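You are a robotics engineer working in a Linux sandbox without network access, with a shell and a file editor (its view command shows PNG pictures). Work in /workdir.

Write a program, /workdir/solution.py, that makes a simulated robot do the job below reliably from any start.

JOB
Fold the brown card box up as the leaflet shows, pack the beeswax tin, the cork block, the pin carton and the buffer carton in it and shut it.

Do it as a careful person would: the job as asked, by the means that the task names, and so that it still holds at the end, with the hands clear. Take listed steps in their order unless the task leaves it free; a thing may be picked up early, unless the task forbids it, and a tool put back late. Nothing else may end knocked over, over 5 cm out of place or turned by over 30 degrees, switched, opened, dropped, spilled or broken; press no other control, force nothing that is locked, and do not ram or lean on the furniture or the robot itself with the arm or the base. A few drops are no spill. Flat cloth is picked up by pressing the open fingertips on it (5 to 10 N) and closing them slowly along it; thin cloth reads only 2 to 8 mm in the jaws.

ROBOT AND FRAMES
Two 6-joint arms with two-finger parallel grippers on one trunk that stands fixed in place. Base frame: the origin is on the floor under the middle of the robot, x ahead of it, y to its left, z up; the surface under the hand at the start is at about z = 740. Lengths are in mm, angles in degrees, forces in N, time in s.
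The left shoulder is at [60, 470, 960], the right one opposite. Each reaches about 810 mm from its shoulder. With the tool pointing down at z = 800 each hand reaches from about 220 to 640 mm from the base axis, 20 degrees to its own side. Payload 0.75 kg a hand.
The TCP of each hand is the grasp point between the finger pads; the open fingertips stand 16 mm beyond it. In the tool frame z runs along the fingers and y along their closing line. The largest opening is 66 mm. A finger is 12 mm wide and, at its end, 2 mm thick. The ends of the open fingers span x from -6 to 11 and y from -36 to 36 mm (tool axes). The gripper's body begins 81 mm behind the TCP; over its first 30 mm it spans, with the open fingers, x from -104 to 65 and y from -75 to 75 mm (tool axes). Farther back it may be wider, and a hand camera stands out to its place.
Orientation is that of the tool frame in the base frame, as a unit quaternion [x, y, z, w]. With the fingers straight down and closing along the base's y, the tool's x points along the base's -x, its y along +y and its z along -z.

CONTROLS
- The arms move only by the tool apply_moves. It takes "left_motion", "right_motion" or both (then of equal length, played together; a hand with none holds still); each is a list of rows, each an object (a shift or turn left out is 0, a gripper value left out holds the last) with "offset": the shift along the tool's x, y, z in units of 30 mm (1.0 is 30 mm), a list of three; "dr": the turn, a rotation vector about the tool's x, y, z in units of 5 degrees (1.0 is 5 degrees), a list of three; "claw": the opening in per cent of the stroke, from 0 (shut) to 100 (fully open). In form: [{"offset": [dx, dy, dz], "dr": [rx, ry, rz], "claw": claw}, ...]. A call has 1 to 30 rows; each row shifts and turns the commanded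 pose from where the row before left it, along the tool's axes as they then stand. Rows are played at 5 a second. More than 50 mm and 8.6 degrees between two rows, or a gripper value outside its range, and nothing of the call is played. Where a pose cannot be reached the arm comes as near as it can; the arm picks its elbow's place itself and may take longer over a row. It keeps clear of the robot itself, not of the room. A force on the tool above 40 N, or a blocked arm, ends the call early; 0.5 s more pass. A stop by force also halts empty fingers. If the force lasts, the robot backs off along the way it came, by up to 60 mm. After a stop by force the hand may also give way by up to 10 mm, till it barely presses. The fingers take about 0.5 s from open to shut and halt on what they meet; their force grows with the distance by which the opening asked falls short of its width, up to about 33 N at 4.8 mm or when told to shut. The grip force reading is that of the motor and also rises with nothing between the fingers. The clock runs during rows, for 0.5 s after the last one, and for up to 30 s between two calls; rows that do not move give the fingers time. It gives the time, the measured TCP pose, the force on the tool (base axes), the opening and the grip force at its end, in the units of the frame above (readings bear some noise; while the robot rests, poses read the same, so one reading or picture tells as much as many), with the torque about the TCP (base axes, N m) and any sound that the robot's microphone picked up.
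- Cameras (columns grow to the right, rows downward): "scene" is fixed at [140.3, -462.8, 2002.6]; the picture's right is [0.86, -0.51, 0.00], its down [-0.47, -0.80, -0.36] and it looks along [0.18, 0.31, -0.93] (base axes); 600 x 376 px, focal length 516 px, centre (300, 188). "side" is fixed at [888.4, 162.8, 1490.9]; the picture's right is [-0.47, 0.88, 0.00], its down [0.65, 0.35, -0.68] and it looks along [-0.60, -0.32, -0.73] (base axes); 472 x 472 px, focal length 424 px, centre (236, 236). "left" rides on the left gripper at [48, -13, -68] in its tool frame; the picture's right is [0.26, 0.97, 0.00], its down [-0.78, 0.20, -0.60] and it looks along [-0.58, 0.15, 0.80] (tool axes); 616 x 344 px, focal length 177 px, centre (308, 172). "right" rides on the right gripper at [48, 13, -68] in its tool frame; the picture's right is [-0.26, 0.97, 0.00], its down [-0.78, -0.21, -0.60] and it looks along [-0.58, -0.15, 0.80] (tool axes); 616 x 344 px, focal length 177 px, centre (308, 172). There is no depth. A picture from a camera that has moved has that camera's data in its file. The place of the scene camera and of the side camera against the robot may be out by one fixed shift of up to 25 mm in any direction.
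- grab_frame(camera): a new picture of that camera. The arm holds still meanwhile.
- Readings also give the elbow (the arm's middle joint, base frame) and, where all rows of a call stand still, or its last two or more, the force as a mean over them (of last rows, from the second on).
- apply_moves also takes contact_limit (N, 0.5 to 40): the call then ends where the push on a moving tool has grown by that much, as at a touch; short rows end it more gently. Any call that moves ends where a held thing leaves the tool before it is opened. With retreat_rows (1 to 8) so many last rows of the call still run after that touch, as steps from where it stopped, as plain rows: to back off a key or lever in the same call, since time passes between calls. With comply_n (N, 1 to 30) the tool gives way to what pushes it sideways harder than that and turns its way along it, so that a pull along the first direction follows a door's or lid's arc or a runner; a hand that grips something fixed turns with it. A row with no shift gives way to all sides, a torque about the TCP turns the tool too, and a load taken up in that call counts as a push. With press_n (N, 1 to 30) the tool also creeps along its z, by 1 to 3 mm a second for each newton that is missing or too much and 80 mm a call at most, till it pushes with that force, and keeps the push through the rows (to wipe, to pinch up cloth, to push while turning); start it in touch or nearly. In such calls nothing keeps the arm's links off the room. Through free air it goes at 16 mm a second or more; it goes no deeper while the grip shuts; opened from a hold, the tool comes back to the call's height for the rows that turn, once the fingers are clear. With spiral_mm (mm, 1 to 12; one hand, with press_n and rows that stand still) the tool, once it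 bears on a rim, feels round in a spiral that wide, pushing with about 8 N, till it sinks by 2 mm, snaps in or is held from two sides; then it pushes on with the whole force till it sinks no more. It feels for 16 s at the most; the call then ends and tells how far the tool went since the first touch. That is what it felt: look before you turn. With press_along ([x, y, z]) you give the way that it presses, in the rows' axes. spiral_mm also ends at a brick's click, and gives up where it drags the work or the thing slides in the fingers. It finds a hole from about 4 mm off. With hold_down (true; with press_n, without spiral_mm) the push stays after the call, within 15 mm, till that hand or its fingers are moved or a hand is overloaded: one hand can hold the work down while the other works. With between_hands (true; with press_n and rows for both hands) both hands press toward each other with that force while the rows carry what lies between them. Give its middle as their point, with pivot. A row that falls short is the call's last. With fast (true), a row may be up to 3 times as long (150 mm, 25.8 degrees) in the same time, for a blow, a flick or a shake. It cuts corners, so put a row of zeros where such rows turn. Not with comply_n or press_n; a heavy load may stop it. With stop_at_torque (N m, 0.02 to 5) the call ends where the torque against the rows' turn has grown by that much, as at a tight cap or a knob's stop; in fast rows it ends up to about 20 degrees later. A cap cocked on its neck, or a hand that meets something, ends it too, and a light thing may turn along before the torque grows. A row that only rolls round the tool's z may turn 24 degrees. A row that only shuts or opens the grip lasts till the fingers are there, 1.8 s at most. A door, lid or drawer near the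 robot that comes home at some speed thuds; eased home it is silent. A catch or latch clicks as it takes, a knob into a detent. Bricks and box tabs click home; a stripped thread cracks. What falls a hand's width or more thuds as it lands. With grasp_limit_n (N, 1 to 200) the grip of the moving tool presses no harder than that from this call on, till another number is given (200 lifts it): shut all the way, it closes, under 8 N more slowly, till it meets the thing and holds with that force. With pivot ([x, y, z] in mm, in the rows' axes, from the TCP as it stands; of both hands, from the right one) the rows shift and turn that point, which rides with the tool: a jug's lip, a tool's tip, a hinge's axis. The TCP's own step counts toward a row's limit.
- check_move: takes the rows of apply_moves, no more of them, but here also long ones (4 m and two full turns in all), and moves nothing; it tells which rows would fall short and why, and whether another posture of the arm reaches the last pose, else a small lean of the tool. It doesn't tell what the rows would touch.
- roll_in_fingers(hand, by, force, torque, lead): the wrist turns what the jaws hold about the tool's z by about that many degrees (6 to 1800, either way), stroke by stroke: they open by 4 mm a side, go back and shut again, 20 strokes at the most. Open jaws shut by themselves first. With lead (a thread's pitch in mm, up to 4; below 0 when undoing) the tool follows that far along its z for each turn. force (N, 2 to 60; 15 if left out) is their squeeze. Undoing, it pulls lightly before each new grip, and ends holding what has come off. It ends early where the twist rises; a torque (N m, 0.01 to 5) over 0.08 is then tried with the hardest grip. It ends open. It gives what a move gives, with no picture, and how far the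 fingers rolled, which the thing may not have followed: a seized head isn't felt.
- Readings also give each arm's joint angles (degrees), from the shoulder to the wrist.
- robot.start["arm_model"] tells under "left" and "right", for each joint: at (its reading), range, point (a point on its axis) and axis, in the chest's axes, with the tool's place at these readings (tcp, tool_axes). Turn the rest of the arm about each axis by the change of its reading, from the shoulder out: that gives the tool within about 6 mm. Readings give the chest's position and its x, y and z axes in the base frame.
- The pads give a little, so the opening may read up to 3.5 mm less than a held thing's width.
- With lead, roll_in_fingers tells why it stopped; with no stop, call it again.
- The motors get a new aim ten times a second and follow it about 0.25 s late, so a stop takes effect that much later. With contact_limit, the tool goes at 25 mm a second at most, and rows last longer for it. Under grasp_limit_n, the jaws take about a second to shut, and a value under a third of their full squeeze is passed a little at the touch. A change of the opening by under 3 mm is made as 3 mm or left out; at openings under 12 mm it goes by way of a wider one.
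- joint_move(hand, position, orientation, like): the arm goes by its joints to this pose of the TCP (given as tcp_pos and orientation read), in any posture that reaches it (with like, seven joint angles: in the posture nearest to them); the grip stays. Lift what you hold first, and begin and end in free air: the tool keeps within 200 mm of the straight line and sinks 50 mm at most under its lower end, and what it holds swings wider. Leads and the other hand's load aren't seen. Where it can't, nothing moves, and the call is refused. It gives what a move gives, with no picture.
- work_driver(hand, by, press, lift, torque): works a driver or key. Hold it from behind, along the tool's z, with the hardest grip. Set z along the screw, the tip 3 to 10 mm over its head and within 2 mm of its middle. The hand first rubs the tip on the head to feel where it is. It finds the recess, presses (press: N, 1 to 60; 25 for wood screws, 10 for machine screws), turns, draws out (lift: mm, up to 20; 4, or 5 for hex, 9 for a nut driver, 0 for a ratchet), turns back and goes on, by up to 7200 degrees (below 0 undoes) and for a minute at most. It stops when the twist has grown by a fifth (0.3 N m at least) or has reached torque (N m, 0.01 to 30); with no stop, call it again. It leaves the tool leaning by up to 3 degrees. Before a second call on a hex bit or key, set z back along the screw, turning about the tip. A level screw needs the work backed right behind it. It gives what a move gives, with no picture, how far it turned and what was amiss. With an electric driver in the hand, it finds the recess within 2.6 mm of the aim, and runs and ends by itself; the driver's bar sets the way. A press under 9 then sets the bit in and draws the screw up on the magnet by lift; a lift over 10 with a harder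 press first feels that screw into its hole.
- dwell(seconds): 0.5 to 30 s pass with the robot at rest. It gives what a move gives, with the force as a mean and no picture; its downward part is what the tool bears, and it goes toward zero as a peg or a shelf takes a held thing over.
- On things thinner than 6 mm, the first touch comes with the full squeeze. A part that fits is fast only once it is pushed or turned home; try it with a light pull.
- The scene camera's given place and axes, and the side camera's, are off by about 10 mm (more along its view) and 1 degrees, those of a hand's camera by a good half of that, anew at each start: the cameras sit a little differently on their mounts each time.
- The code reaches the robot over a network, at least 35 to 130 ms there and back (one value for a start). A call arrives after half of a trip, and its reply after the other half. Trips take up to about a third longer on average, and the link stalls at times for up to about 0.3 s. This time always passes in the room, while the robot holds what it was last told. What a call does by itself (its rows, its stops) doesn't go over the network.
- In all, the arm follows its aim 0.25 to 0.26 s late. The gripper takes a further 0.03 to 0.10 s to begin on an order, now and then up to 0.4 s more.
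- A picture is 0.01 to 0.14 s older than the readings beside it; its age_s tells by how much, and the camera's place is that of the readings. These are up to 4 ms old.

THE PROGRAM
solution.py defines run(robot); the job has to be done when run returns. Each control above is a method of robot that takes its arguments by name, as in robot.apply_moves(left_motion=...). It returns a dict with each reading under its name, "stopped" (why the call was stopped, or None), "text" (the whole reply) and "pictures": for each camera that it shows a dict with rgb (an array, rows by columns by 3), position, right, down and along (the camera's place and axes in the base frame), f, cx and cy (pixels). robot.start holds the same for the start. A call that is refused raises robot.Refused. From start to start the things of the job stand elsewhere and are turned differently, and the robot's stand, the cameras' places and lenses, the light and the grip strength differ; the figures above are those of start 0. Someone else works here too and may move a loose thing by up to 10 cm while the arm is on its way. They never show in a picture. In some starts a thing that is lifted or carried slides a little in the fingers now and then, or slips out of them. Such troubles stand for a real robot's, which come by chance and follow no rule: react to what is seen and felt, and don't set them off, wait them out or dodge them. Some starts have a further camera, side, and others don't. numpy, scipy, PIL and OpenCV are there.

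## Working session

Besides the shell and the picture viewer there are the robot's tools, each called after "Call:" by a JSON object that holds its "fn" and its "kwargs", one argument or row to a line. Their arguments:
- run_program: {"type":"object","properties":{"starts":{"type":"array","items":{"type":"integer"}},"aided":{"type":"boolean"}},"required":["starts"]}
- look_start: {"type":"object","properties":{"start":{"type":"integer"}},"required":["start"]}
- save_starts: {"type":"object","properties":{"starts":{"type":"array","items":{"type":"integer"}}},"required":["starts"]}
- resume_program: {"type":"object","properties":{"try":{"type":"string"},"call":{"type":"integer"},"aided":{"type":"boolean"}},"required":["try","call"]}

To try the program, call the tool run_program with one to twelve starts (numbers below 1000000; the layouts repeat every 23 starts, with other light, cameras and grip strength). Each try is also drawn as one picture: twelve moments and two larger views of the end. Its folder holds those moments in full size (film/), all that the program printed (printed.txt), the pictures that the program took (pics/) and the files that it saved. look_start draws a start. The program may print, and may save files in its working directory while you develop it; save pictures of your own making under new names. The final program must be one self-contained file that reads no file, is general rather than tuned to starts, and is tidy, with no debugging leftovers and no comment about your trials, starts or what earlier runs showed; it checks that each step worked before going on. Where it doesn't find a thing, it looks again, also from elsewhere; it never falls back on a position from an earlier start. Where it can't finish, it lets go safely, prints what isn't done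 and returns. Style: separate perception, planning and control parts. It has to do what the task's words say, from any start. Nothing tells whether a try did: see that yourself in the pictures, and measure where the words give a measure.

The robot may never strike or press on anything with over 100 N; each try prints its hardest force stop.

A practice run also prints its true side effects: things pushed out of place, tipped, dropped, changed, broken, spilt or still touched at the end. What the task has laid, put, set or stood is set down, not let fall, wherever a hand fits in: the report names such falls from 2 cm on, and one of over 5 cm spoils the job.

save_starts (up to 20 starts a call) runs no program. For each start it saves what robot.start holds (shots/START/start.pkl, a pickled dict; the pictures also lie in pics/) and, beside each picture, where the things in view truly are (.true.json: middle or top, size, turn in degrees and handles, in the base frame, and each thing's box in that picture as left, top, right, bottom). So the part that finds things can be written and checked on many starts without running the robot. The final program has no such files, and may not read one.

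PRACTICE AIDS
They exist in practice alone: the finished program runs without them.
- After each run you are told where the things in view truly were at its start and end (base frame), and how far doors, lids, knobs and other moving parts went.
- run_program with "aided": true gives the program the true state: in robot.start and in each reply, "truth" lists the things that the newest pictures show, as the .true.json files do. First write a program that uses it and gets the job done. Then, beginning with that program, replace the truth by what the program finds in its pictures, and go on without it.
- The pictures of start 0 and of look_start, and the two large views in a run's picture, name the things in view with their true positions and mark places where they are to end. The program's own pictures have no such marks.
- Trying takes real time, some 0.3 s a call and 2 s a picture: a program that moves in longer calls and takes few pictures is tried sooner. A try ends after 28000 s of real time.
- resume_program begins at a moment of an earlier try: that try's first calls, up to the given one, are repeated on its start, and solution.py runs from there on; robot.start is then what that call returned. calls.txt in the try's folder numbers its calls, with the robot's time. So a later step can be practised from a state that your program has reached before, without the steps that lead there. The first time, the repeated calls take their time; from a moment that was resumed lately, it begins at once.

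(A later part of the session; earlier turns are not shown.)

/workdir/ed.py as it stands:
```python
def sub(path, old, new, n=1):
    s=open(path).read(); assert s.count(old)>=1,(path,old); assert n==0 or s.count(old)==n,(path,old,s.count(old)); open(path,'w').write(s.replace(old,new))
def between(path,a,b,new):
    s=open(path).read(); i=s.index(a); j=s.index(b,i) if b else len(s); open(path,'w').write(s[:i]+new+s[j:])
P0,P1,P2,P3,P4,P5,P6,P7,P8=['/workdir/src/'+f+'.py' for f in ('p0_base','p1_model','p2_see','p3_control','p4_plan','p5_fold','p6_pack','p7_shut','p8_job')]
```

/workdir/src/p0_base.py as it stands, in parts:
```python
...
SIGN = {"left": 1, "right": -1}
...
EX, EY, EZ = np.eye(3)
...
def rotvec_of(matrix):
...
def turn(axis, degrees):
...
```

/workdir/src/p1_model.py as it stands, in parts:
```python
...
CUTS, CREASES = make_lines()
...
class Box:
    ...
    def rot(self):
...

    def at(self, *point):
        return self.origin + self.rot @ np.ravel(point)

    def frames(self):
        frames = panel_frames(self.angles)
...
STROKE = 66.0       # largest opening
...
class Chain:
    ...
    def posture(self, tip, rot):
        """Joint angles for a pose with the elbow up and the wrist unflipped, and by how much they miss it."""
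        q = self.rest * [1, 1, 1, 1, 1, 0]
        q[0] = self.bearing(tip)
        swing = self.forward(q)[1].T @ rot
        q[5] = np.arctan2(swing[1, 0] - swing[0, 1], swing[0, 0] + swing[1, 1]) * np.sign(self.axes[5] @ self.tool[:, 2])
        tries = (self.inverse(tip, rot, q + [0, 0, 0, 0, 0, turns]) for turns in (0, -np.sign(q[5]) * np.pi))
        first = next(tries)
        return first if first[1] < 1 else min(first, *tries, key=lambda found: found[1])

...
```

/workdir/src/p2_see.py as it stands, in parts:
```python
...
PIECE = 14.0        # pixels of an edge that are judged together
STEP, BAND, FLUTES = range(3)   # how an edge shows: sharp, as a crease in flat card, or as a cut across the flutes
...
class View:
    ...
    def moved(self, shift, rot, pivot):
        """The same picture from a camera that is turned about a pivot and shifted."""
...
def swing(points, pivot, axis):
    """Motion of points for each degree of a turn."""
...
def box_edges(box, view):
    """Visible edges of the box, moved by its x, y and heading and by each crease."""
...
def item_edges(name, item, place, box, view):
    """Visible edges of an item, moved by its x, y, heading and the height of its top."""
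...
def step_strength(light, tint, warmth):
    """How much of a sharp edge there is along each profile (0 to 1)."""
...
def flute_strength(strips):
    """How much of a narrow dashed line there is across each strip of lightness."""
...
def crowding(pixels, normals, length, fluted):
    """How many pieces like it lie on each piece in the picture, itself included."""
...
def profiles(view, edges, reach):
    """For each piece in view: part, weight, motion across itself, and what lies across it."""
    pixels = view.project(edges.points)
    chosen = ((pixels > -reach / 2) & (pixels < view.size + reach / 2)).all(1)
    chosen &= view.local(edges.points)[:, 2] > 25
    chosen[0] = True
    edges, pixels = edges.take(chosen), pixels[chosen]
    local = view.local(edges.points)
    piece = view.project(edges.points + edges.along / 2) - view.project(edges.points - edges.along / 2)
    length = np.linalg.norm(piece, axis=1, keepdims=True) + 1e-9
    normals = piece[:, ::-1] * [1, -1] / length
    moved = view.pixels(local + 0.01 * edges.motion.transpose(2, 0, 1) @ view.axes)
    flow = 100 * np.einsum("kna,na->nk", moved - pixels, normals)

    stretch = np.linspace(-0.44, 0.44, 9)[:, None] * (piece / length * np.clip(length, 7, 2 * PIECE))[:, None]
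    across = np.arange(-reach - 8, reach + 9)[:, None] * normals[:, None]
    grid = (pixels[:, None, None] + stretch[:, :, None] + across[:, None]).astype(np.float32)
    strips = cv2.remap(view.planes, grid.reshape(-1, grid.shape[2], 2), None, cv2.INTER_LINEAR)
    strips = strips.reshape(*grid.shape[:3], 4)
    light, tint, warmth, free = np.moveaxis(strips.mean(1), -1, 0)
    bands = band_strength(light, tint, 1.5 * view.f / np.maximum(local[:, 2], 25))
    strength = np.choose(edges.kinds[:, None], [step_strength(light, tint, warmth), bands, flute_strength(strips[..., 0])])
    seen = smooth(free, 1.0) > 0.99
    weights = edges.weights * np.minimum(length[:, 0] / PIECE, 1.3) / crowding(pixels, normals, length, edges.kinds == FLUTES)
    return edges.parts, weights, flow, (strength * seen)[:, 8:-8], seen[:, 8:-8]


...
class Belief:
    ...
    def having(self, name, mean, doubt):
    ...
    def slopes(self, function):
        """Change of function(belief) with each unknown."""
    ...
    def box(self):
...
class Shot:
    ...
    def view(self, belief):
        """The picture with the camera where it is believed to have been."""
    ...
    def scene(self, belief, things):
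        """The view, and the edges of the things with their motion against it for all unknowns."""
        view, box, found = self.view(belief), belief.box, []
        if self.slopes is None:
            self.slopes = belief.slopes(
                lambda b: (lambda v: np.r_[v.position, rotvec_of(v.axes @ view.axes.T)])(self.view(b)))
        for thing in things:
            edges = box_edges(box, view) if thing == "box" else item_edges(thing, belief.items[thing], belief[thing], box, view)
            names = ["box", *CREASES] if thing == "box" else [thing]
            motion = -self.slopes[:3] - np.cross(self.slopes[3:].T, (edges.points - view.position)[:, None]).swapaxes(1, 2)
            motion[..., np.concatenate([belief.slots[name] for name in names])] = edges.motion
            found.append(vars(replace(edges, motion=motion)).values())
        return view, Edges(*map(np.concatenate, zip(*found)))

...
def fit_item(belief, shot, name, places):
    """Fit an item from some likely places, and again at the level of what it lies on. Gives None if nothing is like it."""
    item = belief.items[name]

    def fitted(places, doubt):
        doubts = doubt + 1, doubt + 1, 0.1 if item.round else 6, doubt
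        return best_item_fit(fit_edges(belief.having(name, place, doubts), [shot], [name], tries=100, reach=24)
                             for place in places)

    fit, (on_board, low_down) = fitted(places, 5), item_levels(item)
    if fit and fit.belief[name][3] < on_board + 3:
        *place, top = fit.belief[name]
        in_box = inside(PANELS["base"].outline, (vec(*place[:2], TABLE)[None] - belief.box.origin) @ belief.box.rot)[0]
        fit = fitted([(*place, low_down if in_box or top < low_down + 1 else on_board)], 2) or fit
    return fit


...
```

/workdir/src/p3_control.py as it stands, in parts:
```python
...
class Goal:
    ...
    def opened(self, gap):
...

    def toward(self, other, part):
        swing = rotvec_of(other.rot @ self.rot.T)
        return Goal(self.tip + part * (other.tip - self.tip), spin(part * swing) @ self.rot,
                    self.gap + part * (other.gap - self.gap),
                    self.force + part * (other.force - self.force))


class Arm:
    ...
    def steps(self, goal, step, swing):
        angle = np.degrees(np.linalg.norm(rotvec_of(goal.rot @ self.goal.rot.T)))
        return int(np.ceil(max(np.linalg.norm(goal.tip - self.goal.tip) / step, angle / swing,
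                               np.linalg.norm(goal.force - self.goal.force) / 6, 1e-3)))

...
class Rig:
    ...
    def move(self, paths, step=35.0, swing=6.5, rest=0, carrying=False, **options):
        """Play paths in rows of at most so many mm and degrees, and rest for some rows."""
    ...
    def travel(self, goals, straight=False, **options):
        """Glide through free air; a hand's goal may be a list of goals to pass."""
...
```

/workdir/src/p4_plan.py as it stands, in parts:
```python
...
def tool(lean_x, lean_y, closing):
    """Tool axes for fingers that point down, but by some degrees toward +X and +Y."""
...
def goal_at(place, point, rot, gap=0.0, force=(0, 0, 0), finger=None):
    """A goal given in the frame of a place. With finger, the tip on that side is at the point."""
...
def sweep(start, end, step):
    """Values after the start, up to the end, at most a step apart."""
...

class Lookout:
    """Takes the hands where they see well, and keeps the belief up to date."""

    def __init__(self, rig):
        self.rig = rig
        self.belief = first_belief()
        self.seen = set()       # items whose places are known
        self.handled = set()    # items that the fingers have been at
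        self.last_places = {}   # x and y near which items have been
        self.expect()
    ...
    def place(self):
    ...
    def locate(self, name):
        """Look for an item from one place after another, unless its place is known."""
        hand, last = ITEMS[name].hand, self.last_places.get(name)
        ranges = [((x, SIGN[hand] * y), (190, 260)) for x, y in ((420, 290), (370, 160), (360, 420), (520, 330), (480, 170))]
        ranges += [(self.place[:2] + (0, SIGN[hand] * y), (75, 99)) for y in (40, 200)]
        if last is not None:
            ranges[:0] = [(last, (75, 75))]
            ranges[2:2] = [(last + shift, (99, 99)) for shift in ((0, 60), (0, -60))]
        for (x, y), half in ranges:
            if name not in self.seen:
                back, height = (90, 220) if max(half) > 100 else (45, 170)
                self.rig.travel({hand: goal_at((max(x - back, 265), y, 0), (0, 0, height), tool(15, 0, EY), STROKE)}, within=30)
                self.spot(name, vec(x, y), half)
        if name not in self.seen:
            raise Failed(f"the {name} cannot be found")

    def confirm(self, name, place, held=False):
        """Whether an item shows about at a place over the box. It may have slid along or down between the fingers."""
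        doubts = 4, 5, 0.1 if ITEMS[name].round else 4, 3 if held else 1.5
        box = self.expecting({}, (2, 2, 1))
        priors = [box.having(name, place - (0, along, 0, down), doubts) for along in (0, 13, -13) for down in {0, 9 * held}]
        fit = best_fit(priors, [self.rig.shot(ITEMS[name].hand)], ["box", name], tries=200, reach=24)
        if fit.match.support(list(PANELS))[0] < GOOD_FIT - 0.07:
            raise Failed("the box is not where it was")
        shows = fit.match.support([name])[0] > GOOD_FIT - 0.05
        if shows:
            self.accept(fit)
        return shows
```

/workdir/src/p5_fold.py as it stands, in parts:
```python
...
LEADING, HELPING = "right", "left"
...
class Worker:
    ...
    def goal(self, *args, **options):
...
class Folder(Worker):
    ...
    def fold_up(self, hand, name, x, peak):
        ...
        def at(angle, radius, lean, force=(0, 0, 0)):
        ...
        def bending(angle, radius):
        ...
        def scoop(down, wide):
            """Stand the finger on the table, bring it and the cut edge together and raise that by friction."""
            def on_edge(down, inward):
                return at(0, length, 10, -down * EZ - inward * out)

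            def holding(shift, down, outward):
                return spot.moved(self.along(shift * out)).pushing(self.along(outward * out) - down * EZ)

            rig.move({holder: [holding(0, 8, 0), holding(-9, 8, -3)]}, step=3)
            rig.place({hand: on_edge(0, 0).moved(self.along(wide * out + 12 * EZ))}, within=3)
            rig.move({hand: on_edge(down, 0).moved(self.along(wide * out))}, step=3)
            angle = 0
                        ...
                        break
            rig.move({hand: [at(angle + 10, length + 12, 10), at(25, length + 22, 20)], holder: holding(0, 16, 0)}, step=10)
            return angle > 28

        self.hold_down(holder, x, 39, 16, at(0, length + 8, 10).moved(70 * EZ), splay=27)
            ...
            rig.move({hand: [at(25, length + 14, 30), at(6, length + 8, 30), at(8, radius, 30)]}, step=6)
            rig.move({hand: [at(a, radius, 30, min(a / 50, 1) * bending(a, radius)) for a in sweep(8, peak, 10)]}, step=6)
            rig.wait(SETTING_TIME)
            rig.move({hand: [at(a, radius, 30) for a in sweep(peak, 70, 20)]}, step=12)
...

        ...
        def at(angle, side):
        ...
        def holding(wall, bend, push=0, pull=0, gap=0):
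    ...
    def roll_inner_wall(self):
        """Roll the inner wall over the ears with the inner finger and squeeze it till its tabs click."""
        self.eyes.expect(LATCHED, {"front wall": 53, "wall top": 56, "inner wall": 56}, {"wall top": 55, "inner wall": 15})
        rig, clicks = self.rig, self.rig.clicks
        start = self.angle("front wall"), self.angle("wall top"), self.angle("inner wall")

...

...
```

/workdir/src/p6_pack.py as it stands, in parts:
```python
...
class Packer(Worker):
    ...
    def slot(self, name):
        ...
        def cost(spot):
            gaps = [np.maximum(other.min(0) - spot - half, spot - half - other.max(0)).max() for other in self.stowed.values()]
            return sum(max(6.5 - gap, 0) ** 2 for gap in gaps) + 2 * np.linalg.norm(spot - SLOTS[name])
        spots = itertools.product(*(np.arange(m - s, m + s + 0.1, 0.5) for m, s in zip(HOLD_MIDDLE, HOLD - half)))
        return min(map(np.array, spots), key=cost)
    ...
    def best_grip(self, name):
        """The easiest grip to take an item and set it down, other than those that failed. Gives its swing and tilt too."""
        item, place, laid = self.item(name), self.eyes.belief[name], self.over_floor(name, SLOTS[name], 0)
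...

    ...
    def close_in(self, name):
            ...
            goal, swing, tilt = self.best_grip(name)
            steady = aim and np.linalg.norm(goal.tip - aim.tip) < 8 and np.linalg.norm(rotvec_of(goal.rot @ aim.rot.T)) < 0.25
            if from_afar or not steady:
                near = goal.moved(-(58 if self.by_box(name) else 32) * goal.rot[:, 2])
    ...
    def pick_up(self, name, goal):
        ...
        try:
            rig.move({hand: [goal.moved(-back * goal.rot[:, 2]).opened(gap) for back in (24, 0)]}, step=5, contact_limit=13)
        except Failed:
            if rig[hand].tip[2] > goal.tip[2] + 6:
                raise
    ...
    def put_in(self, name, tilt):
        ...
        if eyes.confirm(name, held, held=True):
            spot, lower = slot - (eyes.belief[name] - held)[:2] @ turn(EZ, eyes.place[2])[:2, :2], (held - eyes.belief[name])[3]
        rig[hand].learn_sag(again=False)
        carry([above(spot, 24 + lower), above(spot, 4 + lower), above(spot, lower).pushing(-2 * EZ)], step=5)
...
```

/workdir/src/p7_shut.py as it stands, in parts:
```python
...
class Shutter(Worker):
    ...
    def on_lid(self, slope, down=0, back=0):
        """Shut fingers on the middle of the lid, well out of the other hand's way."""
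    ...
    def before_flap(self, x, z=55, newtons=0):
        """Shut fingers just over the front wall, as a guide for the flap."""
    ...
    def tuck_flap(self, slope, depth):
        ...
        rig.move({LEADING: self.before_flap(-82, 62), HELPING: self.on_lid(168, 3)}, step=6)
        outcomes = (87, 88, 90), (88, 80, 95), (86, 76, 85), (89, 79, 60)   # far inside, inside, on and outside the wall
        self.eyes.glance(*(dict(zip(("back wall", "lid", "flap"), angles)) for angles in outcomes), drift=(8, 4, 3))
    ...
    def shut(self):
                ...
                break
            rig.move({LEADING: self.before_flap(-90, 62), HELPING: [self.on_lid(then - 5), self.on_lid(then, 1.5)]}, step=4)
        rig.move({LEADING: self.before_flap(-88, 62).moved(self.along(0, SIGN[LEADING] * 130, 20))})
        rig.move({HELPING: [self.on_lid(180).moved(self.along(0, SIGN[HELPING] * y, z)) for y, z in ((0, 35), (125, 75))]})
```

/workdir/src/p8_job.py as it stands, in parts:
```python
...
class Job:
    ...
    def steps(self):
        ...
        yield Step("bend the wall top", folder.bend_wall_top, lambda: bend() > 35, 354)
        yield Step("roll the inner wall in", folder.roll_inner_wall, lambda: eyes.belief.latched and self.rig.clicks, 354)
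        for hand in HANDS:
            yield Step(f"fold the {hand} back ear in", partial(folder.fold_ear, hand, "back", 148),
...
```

```bash
cd /workdir && python3 - <<'E'
from ed import *
sub(P1,'''    def at(self, *point):
        return self.origin + self.rot @ np.ravel(point)

''','')
sub(P1,'''        q[5] = np.arctan2(swing[1, 0] - swing[0, 1], swing[0, 0] + swing[1, 1]) * np.sign(self.axes[5] @ self.tool[:, 2])
''','''        roll = np.arctan2(swing[1, 0] - swing[0, 1], swing[0, 0] + swing[1, 1])
        q[5] = roll * np.sign(self.axes[5] @ self.tool[:, 2])
''')
sub(P2,'''    strength = np.choose(edges.kinds[:, None], [step_strength(light, tint, warmth), bands, flute_strength(strips[..., 0])])
''','''    by_kind = [step_strength(light, tint, warmth), bands, flute_strength(strips[..., 0])]
    strength = np.choose(edges.kinds[:, None], by_kind)
''')
sub(P2,'''    weights = edges.weights * np.minimum(length[:, 0] / PIECE, 1.3) / crowding(pixels, normals, length, edges.kinds == FLUTES)
''','''    crowd = crowding(pixels, normals, length, edges.kinds == FLUTES)
    weights = edges.weights * np.minimum(length[:, 0] / PIECE, 1.3) / crowd
''')
sub(P2,'''            edges = box_edges(box, view) if thing == "box" else item_edges(thing, belief.items[thing], belief[thing], box, view)
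            names = ["box", *CREASES] if thing == "box" else [thing]
            motion = -self.slopes[:3] - np.cross(self.slopes[3:].T, (edges.points - view.position)[:, None]).swapaxes(1, 2)
''','''            if thing == "box":
                edges, names = box_edges(box, view), ["box", *CREASES]
            else:
                edges, names = item_edges(thing, belief.items[thing], belief[thing], box, view), [thing]
            sight = (edges.points - view.position)[:, None]
            motion = -self.slopes[:3] - np.cross(self.slopes[3:].T, sight).swapaxes(1, 2)
''')
sub(P2,"Fit an item from some likely places, and again at the level of what it lies on. Gives None if nothing is like it.","Fit an item from some likely places, and again at the level of what it lies on. Gives None if it isn't there.")
sub(P4,'''        ranges = [((x, SIGN[hand] * y), (190, 260)) for x, y in ((420, 290), (370, 160), (360, 420), (520, 330), (480, 170))]
''','''        ranges = [((x, SIGN[hand] * y), (190, 260)) for x, y in SEARCH_SPOTS]
''')
sub(P4,'''class Lookout:
''','''SEARCH_SPOTS = (420, 290), (370, 160), (360, 420), (520, 330), (480, 170)   # views that cover a hand's side


class Lookout:
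''')
sub(P4,'''                self.rig.travel({hand: goal_at((max(x - back, 265), y, 0), (0, 0, height), tool(15, 0, EY), STROKE)}, within=30)
''','''                goal = goal_at((max(x - back, 265), y, 0), (0, 0, height), tool(15, 0, EY), STROKE)
                self.rig.travel({hand: goal}, within=30)
''')
sub(P4,'''        priors = [box.having(name, place - (0, along, 0, down), doubts) for along in (0, 13, -13) for down in {0, 9 * held}]
''','''        priors = [box.having(name, place - (0, along, 0, down), doubts)
                  for along in (0, 13, -13) for down in {0, 9 * held}]
''')
sub(P5,'''            rig.move({hand: [at(angle + 10, length + 12, 10), at(25, length + 22, 20)], holder: holding(0, 16, 0)}, step=10)
''','''            rig.move({hand: [at(angle + 10, length + 12, 10), at(25, length + 22, 20)],
                      holder: holding(0, 16, 0)}, step=10)
''')
sub(P5,'''            rig.move({hand: [at(a, radius, 30, min(a / 50, 1) * bending(a, radius)) for a in sweep(8, peak, 10)]}, step=6)
''','''            over = [at(a, radius, 30, min(a / 50, 1) * bending(a, radius)) for a in sweep(8, peak, 10)]
            rig.move({hand: over}, step=6)
''')
sub(P5,'''"inner wall": 56}, {"wall top": 55, "inner wall": 15})
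''','''"inner wall": 56},
                         {"wall top": 55, "inner wall": 15})
''')
sub(P6,'''            gaps = [np.maximum(other.min(0) - spot - half, spot - half - other.max(0)).max() for other in self.stowed.values()]
''','''            gaps = [np.maximum(other.min(0) - spot - half, spot - half - other.max(0)).max()
                    for other in self.stowed.values()]
''')
sub(P6,"The easiest grip to take an item and set it down, other than those that failed. Gives its swing and tilt too.","The easiest grip to take an item and set it down, other than those that failed; its swing and its tilt.")
sub(P6,'''            steady = aim and np.linalg.norm(goal.tip - aim.tip) < 8 and np.linalg.norm(rotvec_of(goal.rot @ aim.rot.T)) < 0.25
''','''            steady = aim and np.linalg.norm(goal.tip - aim.tip) < 8 and goal.turn_from(aim) < 14
''')
sub(P3,'''    def toward(self, other, part):
''','''    def turn_from(self, other):
        return np.degrees(np.linalg.norm(rotvec_of(self.rot @ other.rot.T)))

    def toward(self, other, part):
''')
sub(P3,'''        angle = np.degrees(np.linalg.norm(rotvec_of(goal.rot @ self.goal.rot.T)))
        return int(np.ceil(max(np.linalg.norm(goal.tip - self.goal.tip) / step, angle / swing,
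''','''        return int(np.ceil(max(np.linalg.norm(goal.tip - self.goal.tip) / step, goal.turn_from(self.goal) / swing,
''')
sub(P6,'''            rig.move({hand: [goal.moved(-back * goal.rot[:, 2]).opened(gap) for back in (24, 0)]}, step=5, contact_limit=13)
''','''            rig.move({hand: [goal.moved(-back * goal.rot[:, 2]).opened(gap) for back in (24, 0)]},
                     step=5, contact_limit=13)
''')
sub(P6,'''            spot, lower = slot - (eyes.belief[name] - held)[:2] @ turn(EZ, eyes.place[2])[:2, :2], (held - eyes.belief[name])[3]
''','''            slid = eyes.belief[name] - held
            spot, lower = slot - slid[:2] @ turn(EZ, eyes.place[2])[:2, :2], -slid[3]
''')
sub(P7,"   # far inside, inside, on and outside the wall","   # deep in, in, on and outside the wall")
sub(P7,'''            rig.move({LEADING: self.before_flap(-90, 62), HELPING: [self.on_lid(then - 5), self.on_lid(then, 1.5)]}, step=4)
''','''            rig.move({LEADING: self.before_flap(-90, 62),
                      HELPING: [self.on_lid(then - 5), self.on_lid(then, 1.5)]}, step=4)
''')
sub(P7,'''        rig.move({HELPING: [self.on_lid(180).moved(self.along(0, SIGN[HELPING] * y, z)) for y, z in ((0, 35), (125, 75))]})
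''','''        away = [self.on_lid(180).moved(self.along(0, SIGN[HELPING] * y, z)) for y, z in ((0, 35), (125, 75))]
        rig.move({HELPING: away})
''')
sub(P8,'''folder.roll_inner_wall, lambda: eyes.belief.latched and self.rig.clicks, 354)''','''folder.roll_inner_wall,
                   lambda: eyes.belief.latched and self.rig.clicks, 354)''')
E
awk 'length>120{print FILENAME":"FNR":"$0}' src/*.py; ./R "resume=('090_start44',307),drops={'beeswax tin':[(20,.72)],'cork block':[(20,.3),(20,.75)],'pin carton':[(20,.55)],'buffer carton':[(20,.4)]}"
```

```text
(no output)
```

Call:
{"fn": "resume_program", "kwargs": {
  "try": "090_start44",
  "call": 307,
  "aided": true
}}

```text
start 44: the program ran to its end; ended at 1654 s after 366 calls; force stops 0; side effects: none; picture: runs/098_start44/film.png
truly, at the start (base frame, mm): brown card box middle [281.0, -66.0, 741.0], turned -70.0 degrees; beeswax tin middle [384.0, 229.0, 758.0], turned -87.0 degrees; brown card box inside top [283.0, -65.0, 743.0], turned -70.0 degrees; cork block middle [301.0, 225.0, 758.0], turned -79.0 degrees; pin carton middle [313.0, -396.0, 758.0], turned -172.0 degrees; buffer carton middle [295.0, -315.0, 758.0], turned -161.0 degrees; brown card box left back ear middle [316.0, 83.0, 741.0], turned to 0.0 degrees (shut 90.0, open 0.0); brown card box left lid wing middle [396.0, 101.0, 741.0], turned to 0.0 degrees (shut 90.0, open 0.0); brown card box back wall middle [360.0, -37.0, 741.0], turned to -0.0 degrees (shut 90.0, open 0.0); brown card box lid middle [433.0, -11.0, 741.0], turned to -0.0 degrees (shut 90.0, open 0.0); brown card box left side middle [238.0, 55.0, 741.0], turned to 0.0 degrees (shut 90.0, open 0.0); brown card box lid flap middle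 [502.0, 14.0, 741.0], turned to 0.0 degrees (shut 90.0, open 0.0); finish goods board middle [336.0, 227.0, 744.0], turned -87.0 degrees; brown card box right side middle [325.0, -186.0, 741.0], turned to 0.0 degrees (shut 90.0, open 0.0); brown card box right back ear middle [402.0, -158.0, 741.0], turned to 0.0 degrees (shut 90.0, open 0.0); brown card box left front ear middle [158.0, 26.0, 741.0], turned to -0.0 degrees (shut 90.0, open 0.0)
truly, at the end (base frame, mm): brown card box middle [334.0, -16.0, 741.0], turned -78.0 degrees; beeswax tin middle [327.0, 48.0, 752.0], turned -168.0 degrees; brown card box inside top [336.0, -15.0, 743.0], turned -78.0 degrees; cork block middle [276.0, 50.0, 761.0], turned -78.0 degrees; pin carton middle [374.0, -11.0, 752.0], turned -74.0 degrees; buffer carton middle [337.0, -75.0, 752.0], turned -76.0 degrees; brown card box left lid wing middle [376.0, 95.0, 832.0], turned to 97.4 degrees (shut 90.0, open 0.0); brown card box lid flap middle [388.0, -4.0, 892.0], turned to 65.6 degrees (shut 90.0, open 0.0); brown card box right lid wing middle [418.0, -101.0, 832.0], turned to 94.9 degrees (shut 90.0, open 0.0); brown card box lid middle [412.0, 1.0, 831.0], turned to 46.6 degrees (shut 90.0, open 0.0); brown card box left back ear middle [375.0, 78.0, 763.0], turned to 87.3 degrees (shut 90.0, open 0.0); brown card box right side middle [357.0, -120.0, 763.0], turned to 89.6 degrees (shut 90.0, open 0.0); brown card box left side middle [312.0, 89.0, 763.0], turned to 88.7 degrees (shut 90.0, open 0.0); brown card box right back ear middle [410.0, -84.0, 763.0], turned to 87.8 degrees (shut 90.0, open 0.0); brown card box back wall middle [408.0, 0.0, 759.0], turned to 51.9 degrees (shut 90.0, open 0.0); brown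 card box wall top middle [277.0, -28.0, 785.0], turned to 83.5 degrees (shut 90.0, open 0.0)
truly, parts that move: brown card box left back ear turns from 90 (shut) to 0 (open) degrees: 0 at the start, 0 to 90.1 on the way, 87.3 at the end; brown card box left lid wing turns from 90 (shut) to 0 (open) degrees: 0 at the start, 0 to 99.9 on the way, 97.4 at the end; brown card box back wall turns from 90 (shut) to 0 (open) degrees: -0 at the start, -0 to 90.6 on the way, 51.9 at the end; brown card box lid turns from 90 (shut) to 0 (open) degrees: -0 at the start, -0 to 80 on the way, 46.6 at the end; brown card box left side turns from 90 (shut) to 0 (open) degrees: 0 at the start, 0 to 89.3 on the way, 88.7 at the end; brown card box lid flap turns from 90 (shut) to 0 (open) degrees: 0 at the start, 0 to 113.8 on the way, 65.6 at the end; brown card box right side turns from 90 (shut) to 0 (open) degrees: 0 at the start, 0 to 89.8 on the way, 89.6 at the end; brown card box right back ear turns from 90 (shut) to 0 (open) degrees: 0 at the start, 0 to 93.8 on the way, 87.8 at the end
```

```bash
cd /workdir; ./P 098 150 | cut -c1-220 | tail -120
```

```text
== 19 pack the buffer carton @ 490 t=1264 real=254 
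[1 looks]   fit 8 0.78 16   buffer 0.78/16 (-0.1,-1.5,1.8,-0.1)
#493 close_in:100 R(-54.2,-271.5,47.9) e(-0.2,0.5,1.0)  |  
  fit 21 0.76 41   buffer 0.76/41 (-2.3,-0.3,-0.3,0.2)
#495 pick_up:114 R(-55.7,-270.7,14.4) e(0.5,0.0,-0.9)  |  
#496 take_hold:55 R(-56.3,-270.8,13.8) e(-0.1,-0.0,-1.4) w34.7  | buffer=297,-313,758/y-162 
#497 carry:125 R(-54.7,-269.4,51.1) e(1.5,1.4,0.1) w34.7  | buffer=299,-312,795/y-162 
  PRINT DROP buffer carton 0.4
#500 carry:125 R(-30.1,-221.8,49.1) e(-20.1,-160.8,-1.9)  | buffer=323,-264,758/y-122 the held thing left the tool
#501 carry:127  |  
  PRINT Interrupted: the held thing left the tool
[1 looks]   fit 11 0.75 22   buffer 0.75/22 (-1.1,-0.9,-0.0,0.0)
#513 close_in:100 R(-33.0,-226.0,45.4) e(-0.9,0.4,-1.1)  |  
  fit 22 0.81 39   buffer 0.81/39 (-2.0,0.1,-0.3,-0.2)
#515 pick_up:114 R(-27.6,-218.8,16.0) e(2.4,1.9,1.2)  |  
#516 take_hold:55 R(-26.2,-217.2,16.0) e(3.8,3.5,1.2) w34.7  | buffer=324,-265,758/y-122/t1 
#517 carry:125 R(-29.3,-218.3,51.7) e(0.7,2.3,0.7) w34.7  | buffer=320,-266,794/y-121/t1 
#518 carry:125 R(-8.4,-59.9,51.6) e(1.6,0.1,0.6) w34.7  | buffer=342,-108,794/y-89/t1 
#519 carry:125 R(-10.1,-60.1,40.5) e(-0.1,-0.1,-0.5) w34.7  | buffer=340,-108,782/y-89/t1 
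  fit 71 0.62 197   buffer 0.76/36 (0.0,0.0,0.1,-0.8)
#521 carry:125 R(-12.3,-55.9,10.5) e(-1.8,-0.7,-0.8) w34.7  | buffer=338,-104,752/y-88/t1 
#523 put_in:161 R(-10.7,-54.1,78.9) e(-0.3,1.1,-0.1)  |  
  fit 101 0.68 238   buffer 0.81/24 (0.1,0.5,-0.3,-0.3)
== 20 shut the lid @ 528 t=1328 real=300 
#534 take_hold:55 L(6.5,103.2,29.5) e(1.9,-3.2,2.5) w2.0  | box=350,-47,1 beeswax=350,20,752/y-177 cork=308,27,761/y-89/t90 pin=384,-50,752
#535 swing_lid:47 R(224.2,-47.4,97.3) e(-0.5,-1.4,1.8)  | box=349,-47,0 BW=38 FLAP=69 pin=383,-50,752/y-88 buffer=338,-107,752/y-89 
#536 swing_lid:48 R(33.6,-43.8,149.6) e(-0.8,3.8,5.1)  | LBE=90 BW=91 LID=23 FLAP=64 beeswax=349,19,752/y-178 cork=307,27,761/y-90/t90 pin
#538 swing_lid:50 L(-43.4,223.9,78.8) e(2.0,-2.5,1.8) w24.1  |  
#539 swing_lid:51 R(-16.4,-42.7,98.3) e(-3.2,4.8,-2.4)  | box=350,-47,0 LID=62 FLAP=62 beeswax=350,20,752/y-178 cork=308,27,761/y-90/t90 pi
#540 take_over:56 L(11.7,144.2,120.7) e(0.7,2.2,-2.6)  | beeswax=350,19,752/y-178 pin=384,-51,752/y-88 
#543 take_over:59 L(6.3,10.5,104.7) e(-4.7,-1.5,-0.6)  |  
#544 take_over:59 L(10.6,13.4,91.6) e(-0.4,1.4,0.4)  |  
#545 take_over:59 L(10.9,13.2,80.8) e(-0.1,1.2,-1.5)  |  
#546 take_over:59 L(11.0,13.5,73.8) e(0.1,1.5,-2.4)  |  
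#547 take_over:60 L(12.8,12.7,72.9) e(1.8,0.7,-0.4)  |  
#548 take_over:62 R(-63.5,-39.6,132.8) e(-0.5,2.4,-0.1)  |  
#549 take_over:63 R(-93.5,-3.7,98.5) e(-0.1,1.9,-0.2)  | box=350,-48,0 
#550 tuck_flap:73 R(-86.9,-4.3,54.5) e(0.4,1.4,0.8)  |  
#551 tuck_flap:76 L(14.7,13.7,74.8) e(3.8,1.7,1.5) R(-46.1,-4.4,53.1) e(1.2,1.3,-0.6) P(7,4,2)  | box=350,-47,0 LID=60 FLAP=112 beeswax=349
#552 tuck_flap:76 L(11.7,13.1,62.5) e(6.4,1.1,3.3) R(-54.7,-7.3,54.9) e(6.6,-1.7,1.2) P(-1,-3,2)  | box=353,-48,2 LID=72 FLAP=94 beeswax=
#553 tuck_flap:78 L(14.4,13.1,62.2) e(9.1,1.1,3.0) R(-86.8,-5.9,59.6) e(0.6,-0.3,-1.1) P(-1,-4,2)  | BW=86 LID=76 FLAP=90 cork=308,24,761/
#556 shut:103 L(15.2,11.9,76.9) e(3.2,-0.1,1.9) R(-96.2,-5.5,60.9) e(-0.9,0.1,0.2) P(-1,-3,3)  | box=351,-48,2 LID=64 FLAP=64 beeswax=349,1
#557 tuck_flap:73 R(-88.0,-3.1,54.4) e(-0.6,2.5,0.7)  |  
#558 tuck_flap:73 R(-87.2,-3.0,53.4) e(0.1,2.7,-0.3)  |  
#559 tuck_flap:73 R(-85.9,-3.8,53.5) e(1.4,1.8,-0.2)  |  
#560 tuck_flap:76 L(16.4,14.0,76.3) e(4.5,2.0,1.3) R(-40.7,-6.6,53.4) e(2.6,-1.0,-0.3) P(8,4,1)  | box=352,-47,4 FLAP=114 beeswax=348,20,75
#561 tuck_flap:76 L(11.5,13.3,62.4) e(6.3,1.3,3.2) R(-53.5,-9.5,55.0) e(7.8,-3.8,1.3) P(-2,-3,2)  | box=354,-48,5 LID=77 FLAP=91 beeswax=
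#562 tuck_flap:78 L(12.0,12.9,62.4) e(6.7,0.9,3.2) R(-86.2,-8.0,59.9) e(1.2,-2.4,-0.8) P(-2,-3,3)  | box=354,-49,5 beeswax=349,18,752/y-173
#565 press_hom:88 L(11.9,9.5,59.3) e(8.4,-2.5,12.1)  | box=355,-52,6 LID=80 beeswax=350,15,752/y-173 cork=305,19,761/y-84/t90 pin=390,-52
#566 press_hom:88 L(12.2,8.9,59.1) e(8.7,-3.1,11.9)  | cork=305,18,761/y-84/t90 pin=390,-53,752/y-82 buffer=347,-114,752/y-84 
#567 press_hom:88 L(12.4,8.8,59.2) e(8.9,-3.2,12.0)  | cork=305,18,761/y-84/t91 
#568 press_hom:88 L(12.4,8.7,59.2) e(8.9,-3.3,12.0)  |  
#569 press_hom:88 L(12.4,8.7,59.1) e(8.9,-3.3,11.9)  | box=355,-52,5 
#570 press_hom:88 L(12.4,8.7,59.0) e(8.9,-3.3,11.8)  | beeswax=350,14,752/y-173 
#571 press_hom:88 L(12.5,8.7,59.0) e(9.0,-3.3,11.8)  |  
#572 press_hom:88 L(12.6,8.7,58.9) e(9.1,-3.3,11.7)  |  
#573 press_hom:91  | box=355,-53,5 cork=306,17,761/y-84/t91 pin=390,-54,752/y-83 buffer=347,-115,752/y-85 
#574 shut:105 R(-93.6,-135.9,82.1) e(-0.3,-0.3,1.4)  |  
#575 shut:107 L(7.5,136.0,126.3) e(4.0,-1.0,4.1)  | box=337,-23,10 LBE=87 BW=56 LID=48 FLAP=66 beeswax=328,41,752/y-169 cork=282,42,761/y-80
#584 take_hold:55 L(5.3,103.9,27.4) e(0.4,-2.4,0.4) w2.0  | box=338,-28,10 LID=46 beeswax=329,39,752/y-169 cork=283,40,761/y-80/t90 pin=374
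#585 swing_lid:47 R(106.2,-48.3,145.2) e(1.5,-0.8,-0.4)  | FLAP=68 
#586 swing_lid:48 R(48.0,-47.7,141.2) e(-1.4,-0.1,-0.6)  | BW=64 LID=54 FLAP=66 
#588 swing_lid:50 L(-45.5,224.4,78.0) e(-0.5,-2.0,1.0) w24.1  |  
#589 swing_lid:51 R(-13.2,-47.4,103.3) e(0.0,0.2,2.6)  | box=337,-28,10 RBE=94 BW=83 LID=67 beeswax=329,38,752/y-169 pin=374,-25,752/y-78 b
#590 take_over:56 L(12.5,142.9,121.5) e(1.5,0.9,-1.8)  | RBE=89 LID=69 
#593 take_over:59 L(6.1,14.0,103.9) e(-4.9,2.0,-1.3)  | LBE=89 
#594 take_over:59 L(8.9,12.0,88.1) e(-2.1,0.0,-3.2)  |  
#595 take_over:59 L(9.1,13.3,80.3) e(-1.8,1.3,-2.0)  |  
#596 take_over:59 L(9.9,13.5,76.2) e(-1.1,1.5,-0.0)  |  
#597 take_over:60 L(11.5,12.8,72.6) e(0.5,0.8,-0.7)  | box=338,-28,10 LID=71 
#598 take_over:62 R(-62.8,-42.7,133.4) e(-0.4,-0.5,0.6)  |  
#599 take_over:63 R(-93.3,-6.6,98.8) e(0.0,-1.0,0.1)  |  
#600 tuck_flap:73 R(-87.2,-4.6,54.6) e(0.2,1.1,0.9)  |  
#601 tuck_flap:76 L(15.5,12.1,74.0) e(4.5,0.1,0.8) R(-47.1,-6.7,51.3) e(0.2,-1.0,-2.4) P(7,3,4)  | LID=69 FLAP=102 pin=374,-25,752/y-77 buf
#602 tuck_flap:76 L(8.9,11.6,60.5) e(3.6,-0.4,1.3) R(-55.6,-8.3,54.8) e(5.8,-2.6,1.1) P(-2,-2,2)  | box=341,-28,11 BW=86 LID=80 FLAP=92 be
#603 tuck_flap:78 L(10.7,10.3,60.6) e(5.5,-1.7,1.4) R(-86.6,-5.1,60.6) e(0.7,0.5,-0.1) P(-3,-3,3)  | box=341,-29,11 beeswax=330,37,752/y-16
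#606 press_hom:88 L(9.4,6.7,59.9) e(5.9,-5.3,12.7)  | box=343,-32,12 beeswax=332,34,752/y-167 cork=286,34,761/y-78/t90 pin=380,-28,752/y-7
#607 press_hom:88 L(9.6,6.3,59.7) e(6.1,-5.7,12.5)  | box=344,-32,12 beeswax=333,34,752/y-167 
#608 press_hom:88 L(9.7,6.1,59.8) e(6.2,-5.9,12.6)  | box=344,-33,12 
#609 press_hom:88 L(9.9,5.9,59.8) e(6.4,-6.1,12.6)  | buffer=343,-94,752/y-78 
#610 press_hom:88 L(9.9,5.9,59.8) e(6.4,-6.1,12.6)  |  
#611 press_hom:88 L(10.0,5.8,59.7) e(6.5,-6.2,12.5)  | beeswax=333,33,752/y-167 cork=286,33,761/y-78/t90 
#612 press_hom:88 L(10.1,5.7,59.7) e(6.6,-6.3,12.5)  | box=344,-33,11 cork=286,33,761/y-78/t91 
#613 press_hom:88 L(10.1,5.8,59.7) e(6.6,-6.2,12.5)  |  
#614 press_hom:91  | beeswax=333,33,752/y-168 cork=287,33,761/y-78/t91 pin=381,-29,752/y-76 
#615 shut:105 R(-95.8,-136.0,81.0) e(-2.5,-0.3,0.3)  |  
#616 shut:107 L(9.9,133.9,126.4) e(6.4,-3.1,4.2)  | box=321,-1,17 LBE=87 BW=66 LID=55 FLAP=66 beeswax=306,61,752/y-162 cork=258,58,761/y-72/
#625 take_hold:55 L(-20.2,107.1,27.7) e(-0.3,0.7,-0.3) w2.4 R(-20.5,-107.0,27.7) e(-0.1,-0.4,-0.3) P(-2,0,-8) w2.4  | pin=357,0,752/y-68 
#636 take_hold:55 L(5.1,104.6,26.3) e(0.0,-1.7,-0.7) w2.0  | box=346,-45,0 beeswax=351,22,752/y-180 cork=304,32,761/y-90/t90 pin=384,-48,75
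#637 swing_lid:47 R(116.5,-46.6,144.1) e(0.7,0.9,-0.0)  | FLAP=69 beeswax=351,21,752/y-180 
#638 swing_lid:48 R(47.8,-48.1,140.0) e(-1.3,-0.5,-1.8)  | BW=64 LID=55 FLAP=66 
#640 swing_lid:50 L(-46.4,225.1,77.1) e(-1.4,-1.2,0.1) w24.1  |  
#641 swing_lid:51 R(-12.2,-47.6,104.1) e(1.0,-0.1,3.3)  | RBE=92 BW=83 LID=67 
#642 take_over:56 L(12.1,143.2,122.5) e(1.2,1.2,-0.8)  | RBE=89 LID=69 LW=97 
#645 take_over:59 L(9.1,10.9,103.0) e(-1.8,-1.1,-2.3)  | LBE=89 
#646 take_over:59 L(11.1,11.7,90.6) e(0.1,-0.3,-0.6)  |  
#647 take_over:59 L(10.8,12.3,80.6) e(-0.1,0.3,-1.7)  |  
#648 take_over:59 L(10.7,12.4,76.7) e(-0.2,0.4,0.4)  |  
#649 take_over:60 L(12.0,12.2,73.8) e(1.0,0.2,0.5)  | box=347,-45,0 LID=71 
#650 take_over:62 R(-63.0,-43.0,134.0) e(0.8,0.1,1.2)  |  
#651 take_over:63 R(-93.2,-6.9,98.2) e(0.1,-1.2,-0.5)  |  
#652 tuck_flap:73 R(-86.6,-3.1,57.3) e(0.7,2.5,3.6)  |  
#653 tuck_flap:73 R(-86.7,-3.5,55.8) e(0.7,2.2,2.1)  |  
#654 tuck_flap:73 R(-86.6,-3.8,55.0) e(0.8,1.9,1.3)  |  
#655 tuck_flap:76 L(10.3,16.1,70.3) e(-0.7,4.1,-2.9) R(-42.4,-10.6,49.5) e(5.0,-5.0,-4.2) P(5,3,1)  | box=349,-42,7 FLAP=106 beeswax=347,2
#656 tuck_flap:76 L(7.6,14.3,61.5) e(2.3,2.3,2.3) R(-54.0,-9.6,53.8) e(7.4,-4.0,0.1) P(-2,-3,3)  | box=353,-43,9 BW=86 LID=80 FLAP=92 bee
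#657 tuck_flap:78 L(8.2,13.6,61.6) e(2.9,1.6,2.4) R(-85.8,-9.0,58.4) e(1.5,-3.4,-2.3) P(-1,-3,2)  | box=354,-44,9 beeswax=348,23,752/y-171 
#660 press_hom:88 L(4.4,9.1,61.2) e(0.9,-2.9,14.0)  | beeswax=349,22,752/y-171 cork=299,25,761/y-81/t91 
#661 press_hom:88 L(4.4,9.1,61.0) e(0.9,-2.9,13.8)  | cork=299,25,761/y-81/t90 
#662 press_hom:88 L(4.4,9.0,61.0) e(0.9,-3.0,13.8)  |  
#663 press_hom:88 L(4.6,9.2,60.9) e(1.1,-2.8,13.7)  |  
#664 press_hom:88 L(4.6,9.2,60.8) e(1.1,-2.8,13.6)  |  
#665 press_hom:88 L(4.7,9.0,60.8) e(1.2,-3.0,13.6)  |  
#666 press_hom:88 L(4.7,8.9,60.7) e(1.2,-3.1,13.5)  | pin=392,-42,752/y-78 buffer=351,-105,752/y-80 
#667 press_hom:88 L(4.7,8.9,60.8) e(1.2,-3.1,13.6)  |  
#668 press_hom:91  | box=355,-45,9 beeswax=350,21,752/y-172 cork=300,24,761/y-81/t90 pin=393,-42,752/y-78 
#669 shut:105 R(-93.5,-137.0,80.5) e(-0.2,-1.4,-0.2)  |  
#670 shut:107 L(5.5,137.4,124.8) e(2.0,0.4,2.6)  | box=334,-16,12 LBE=87 BW=58 LID=50 FLAP=66 beeswax=327,48,752/y-168 cork=276,50,761/y-78/
== FAILED could not shut the lid
== DONE @ 673
```

```bash
cd /workdir; cat B; wc -l src/*.py; ls
```

```text
#!/bin/bash
# build the self-contained solution.py
cd /workdir && python3 - <<'P'
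import glob,re
parts=[open('src/head.txt').read()]
for i,f in enumerate(sorted(glob.glob('src/p[0-8]_*.py'))):
    s=re.sub(r'^from p\d_\w+ import \*\n\n','',open(f).read())
    parts.append(s.rstrip('\n')+'\n'+('\n\n' if i<8 else ''))
open('solution.py','w').write(''.join(parts))
P
python3 -c "import ast;ast.parse(open('/workdir/solution.py').read())" && wc -l /workdir/solution.py
    55 src/p0_base.py
   210 src/p1_model.py
   613 src/p2_see.py
   267 src/p3_control.py
   251 src/p4_plan.py
   360 src/p5_fold.py
   174 src/p6_pack.py
   107 src/p7_shut.py
   112 src/p8_job.py
  2149 total
B
L
LL
P
R
S
__pycache__
an1.py
an2.py
an3.py
an4.py
an5.py
avg.npy
avg.py
chk.py
col.py
dev.py
dry.py
dv.py
ed.py
ex.py
ex1.py
fits.pkl
geo0.py
kin.py
mont.py
old
old_p2_see.py
pics
pv.py
rect.py
runs
shots
sol_089.py
sol_095.py
solution.py
src
start0
t1.py
t10.py
t11.py
t12.py
t13.py
t14.py
t15.py
t16.py
t17.py
t18.py
t19.py
t2.py
t20.py
t21.py
t3.py
t4.py
t5.py
t6.py
t7.py
t8.py
t9.py
v
vf.py
```

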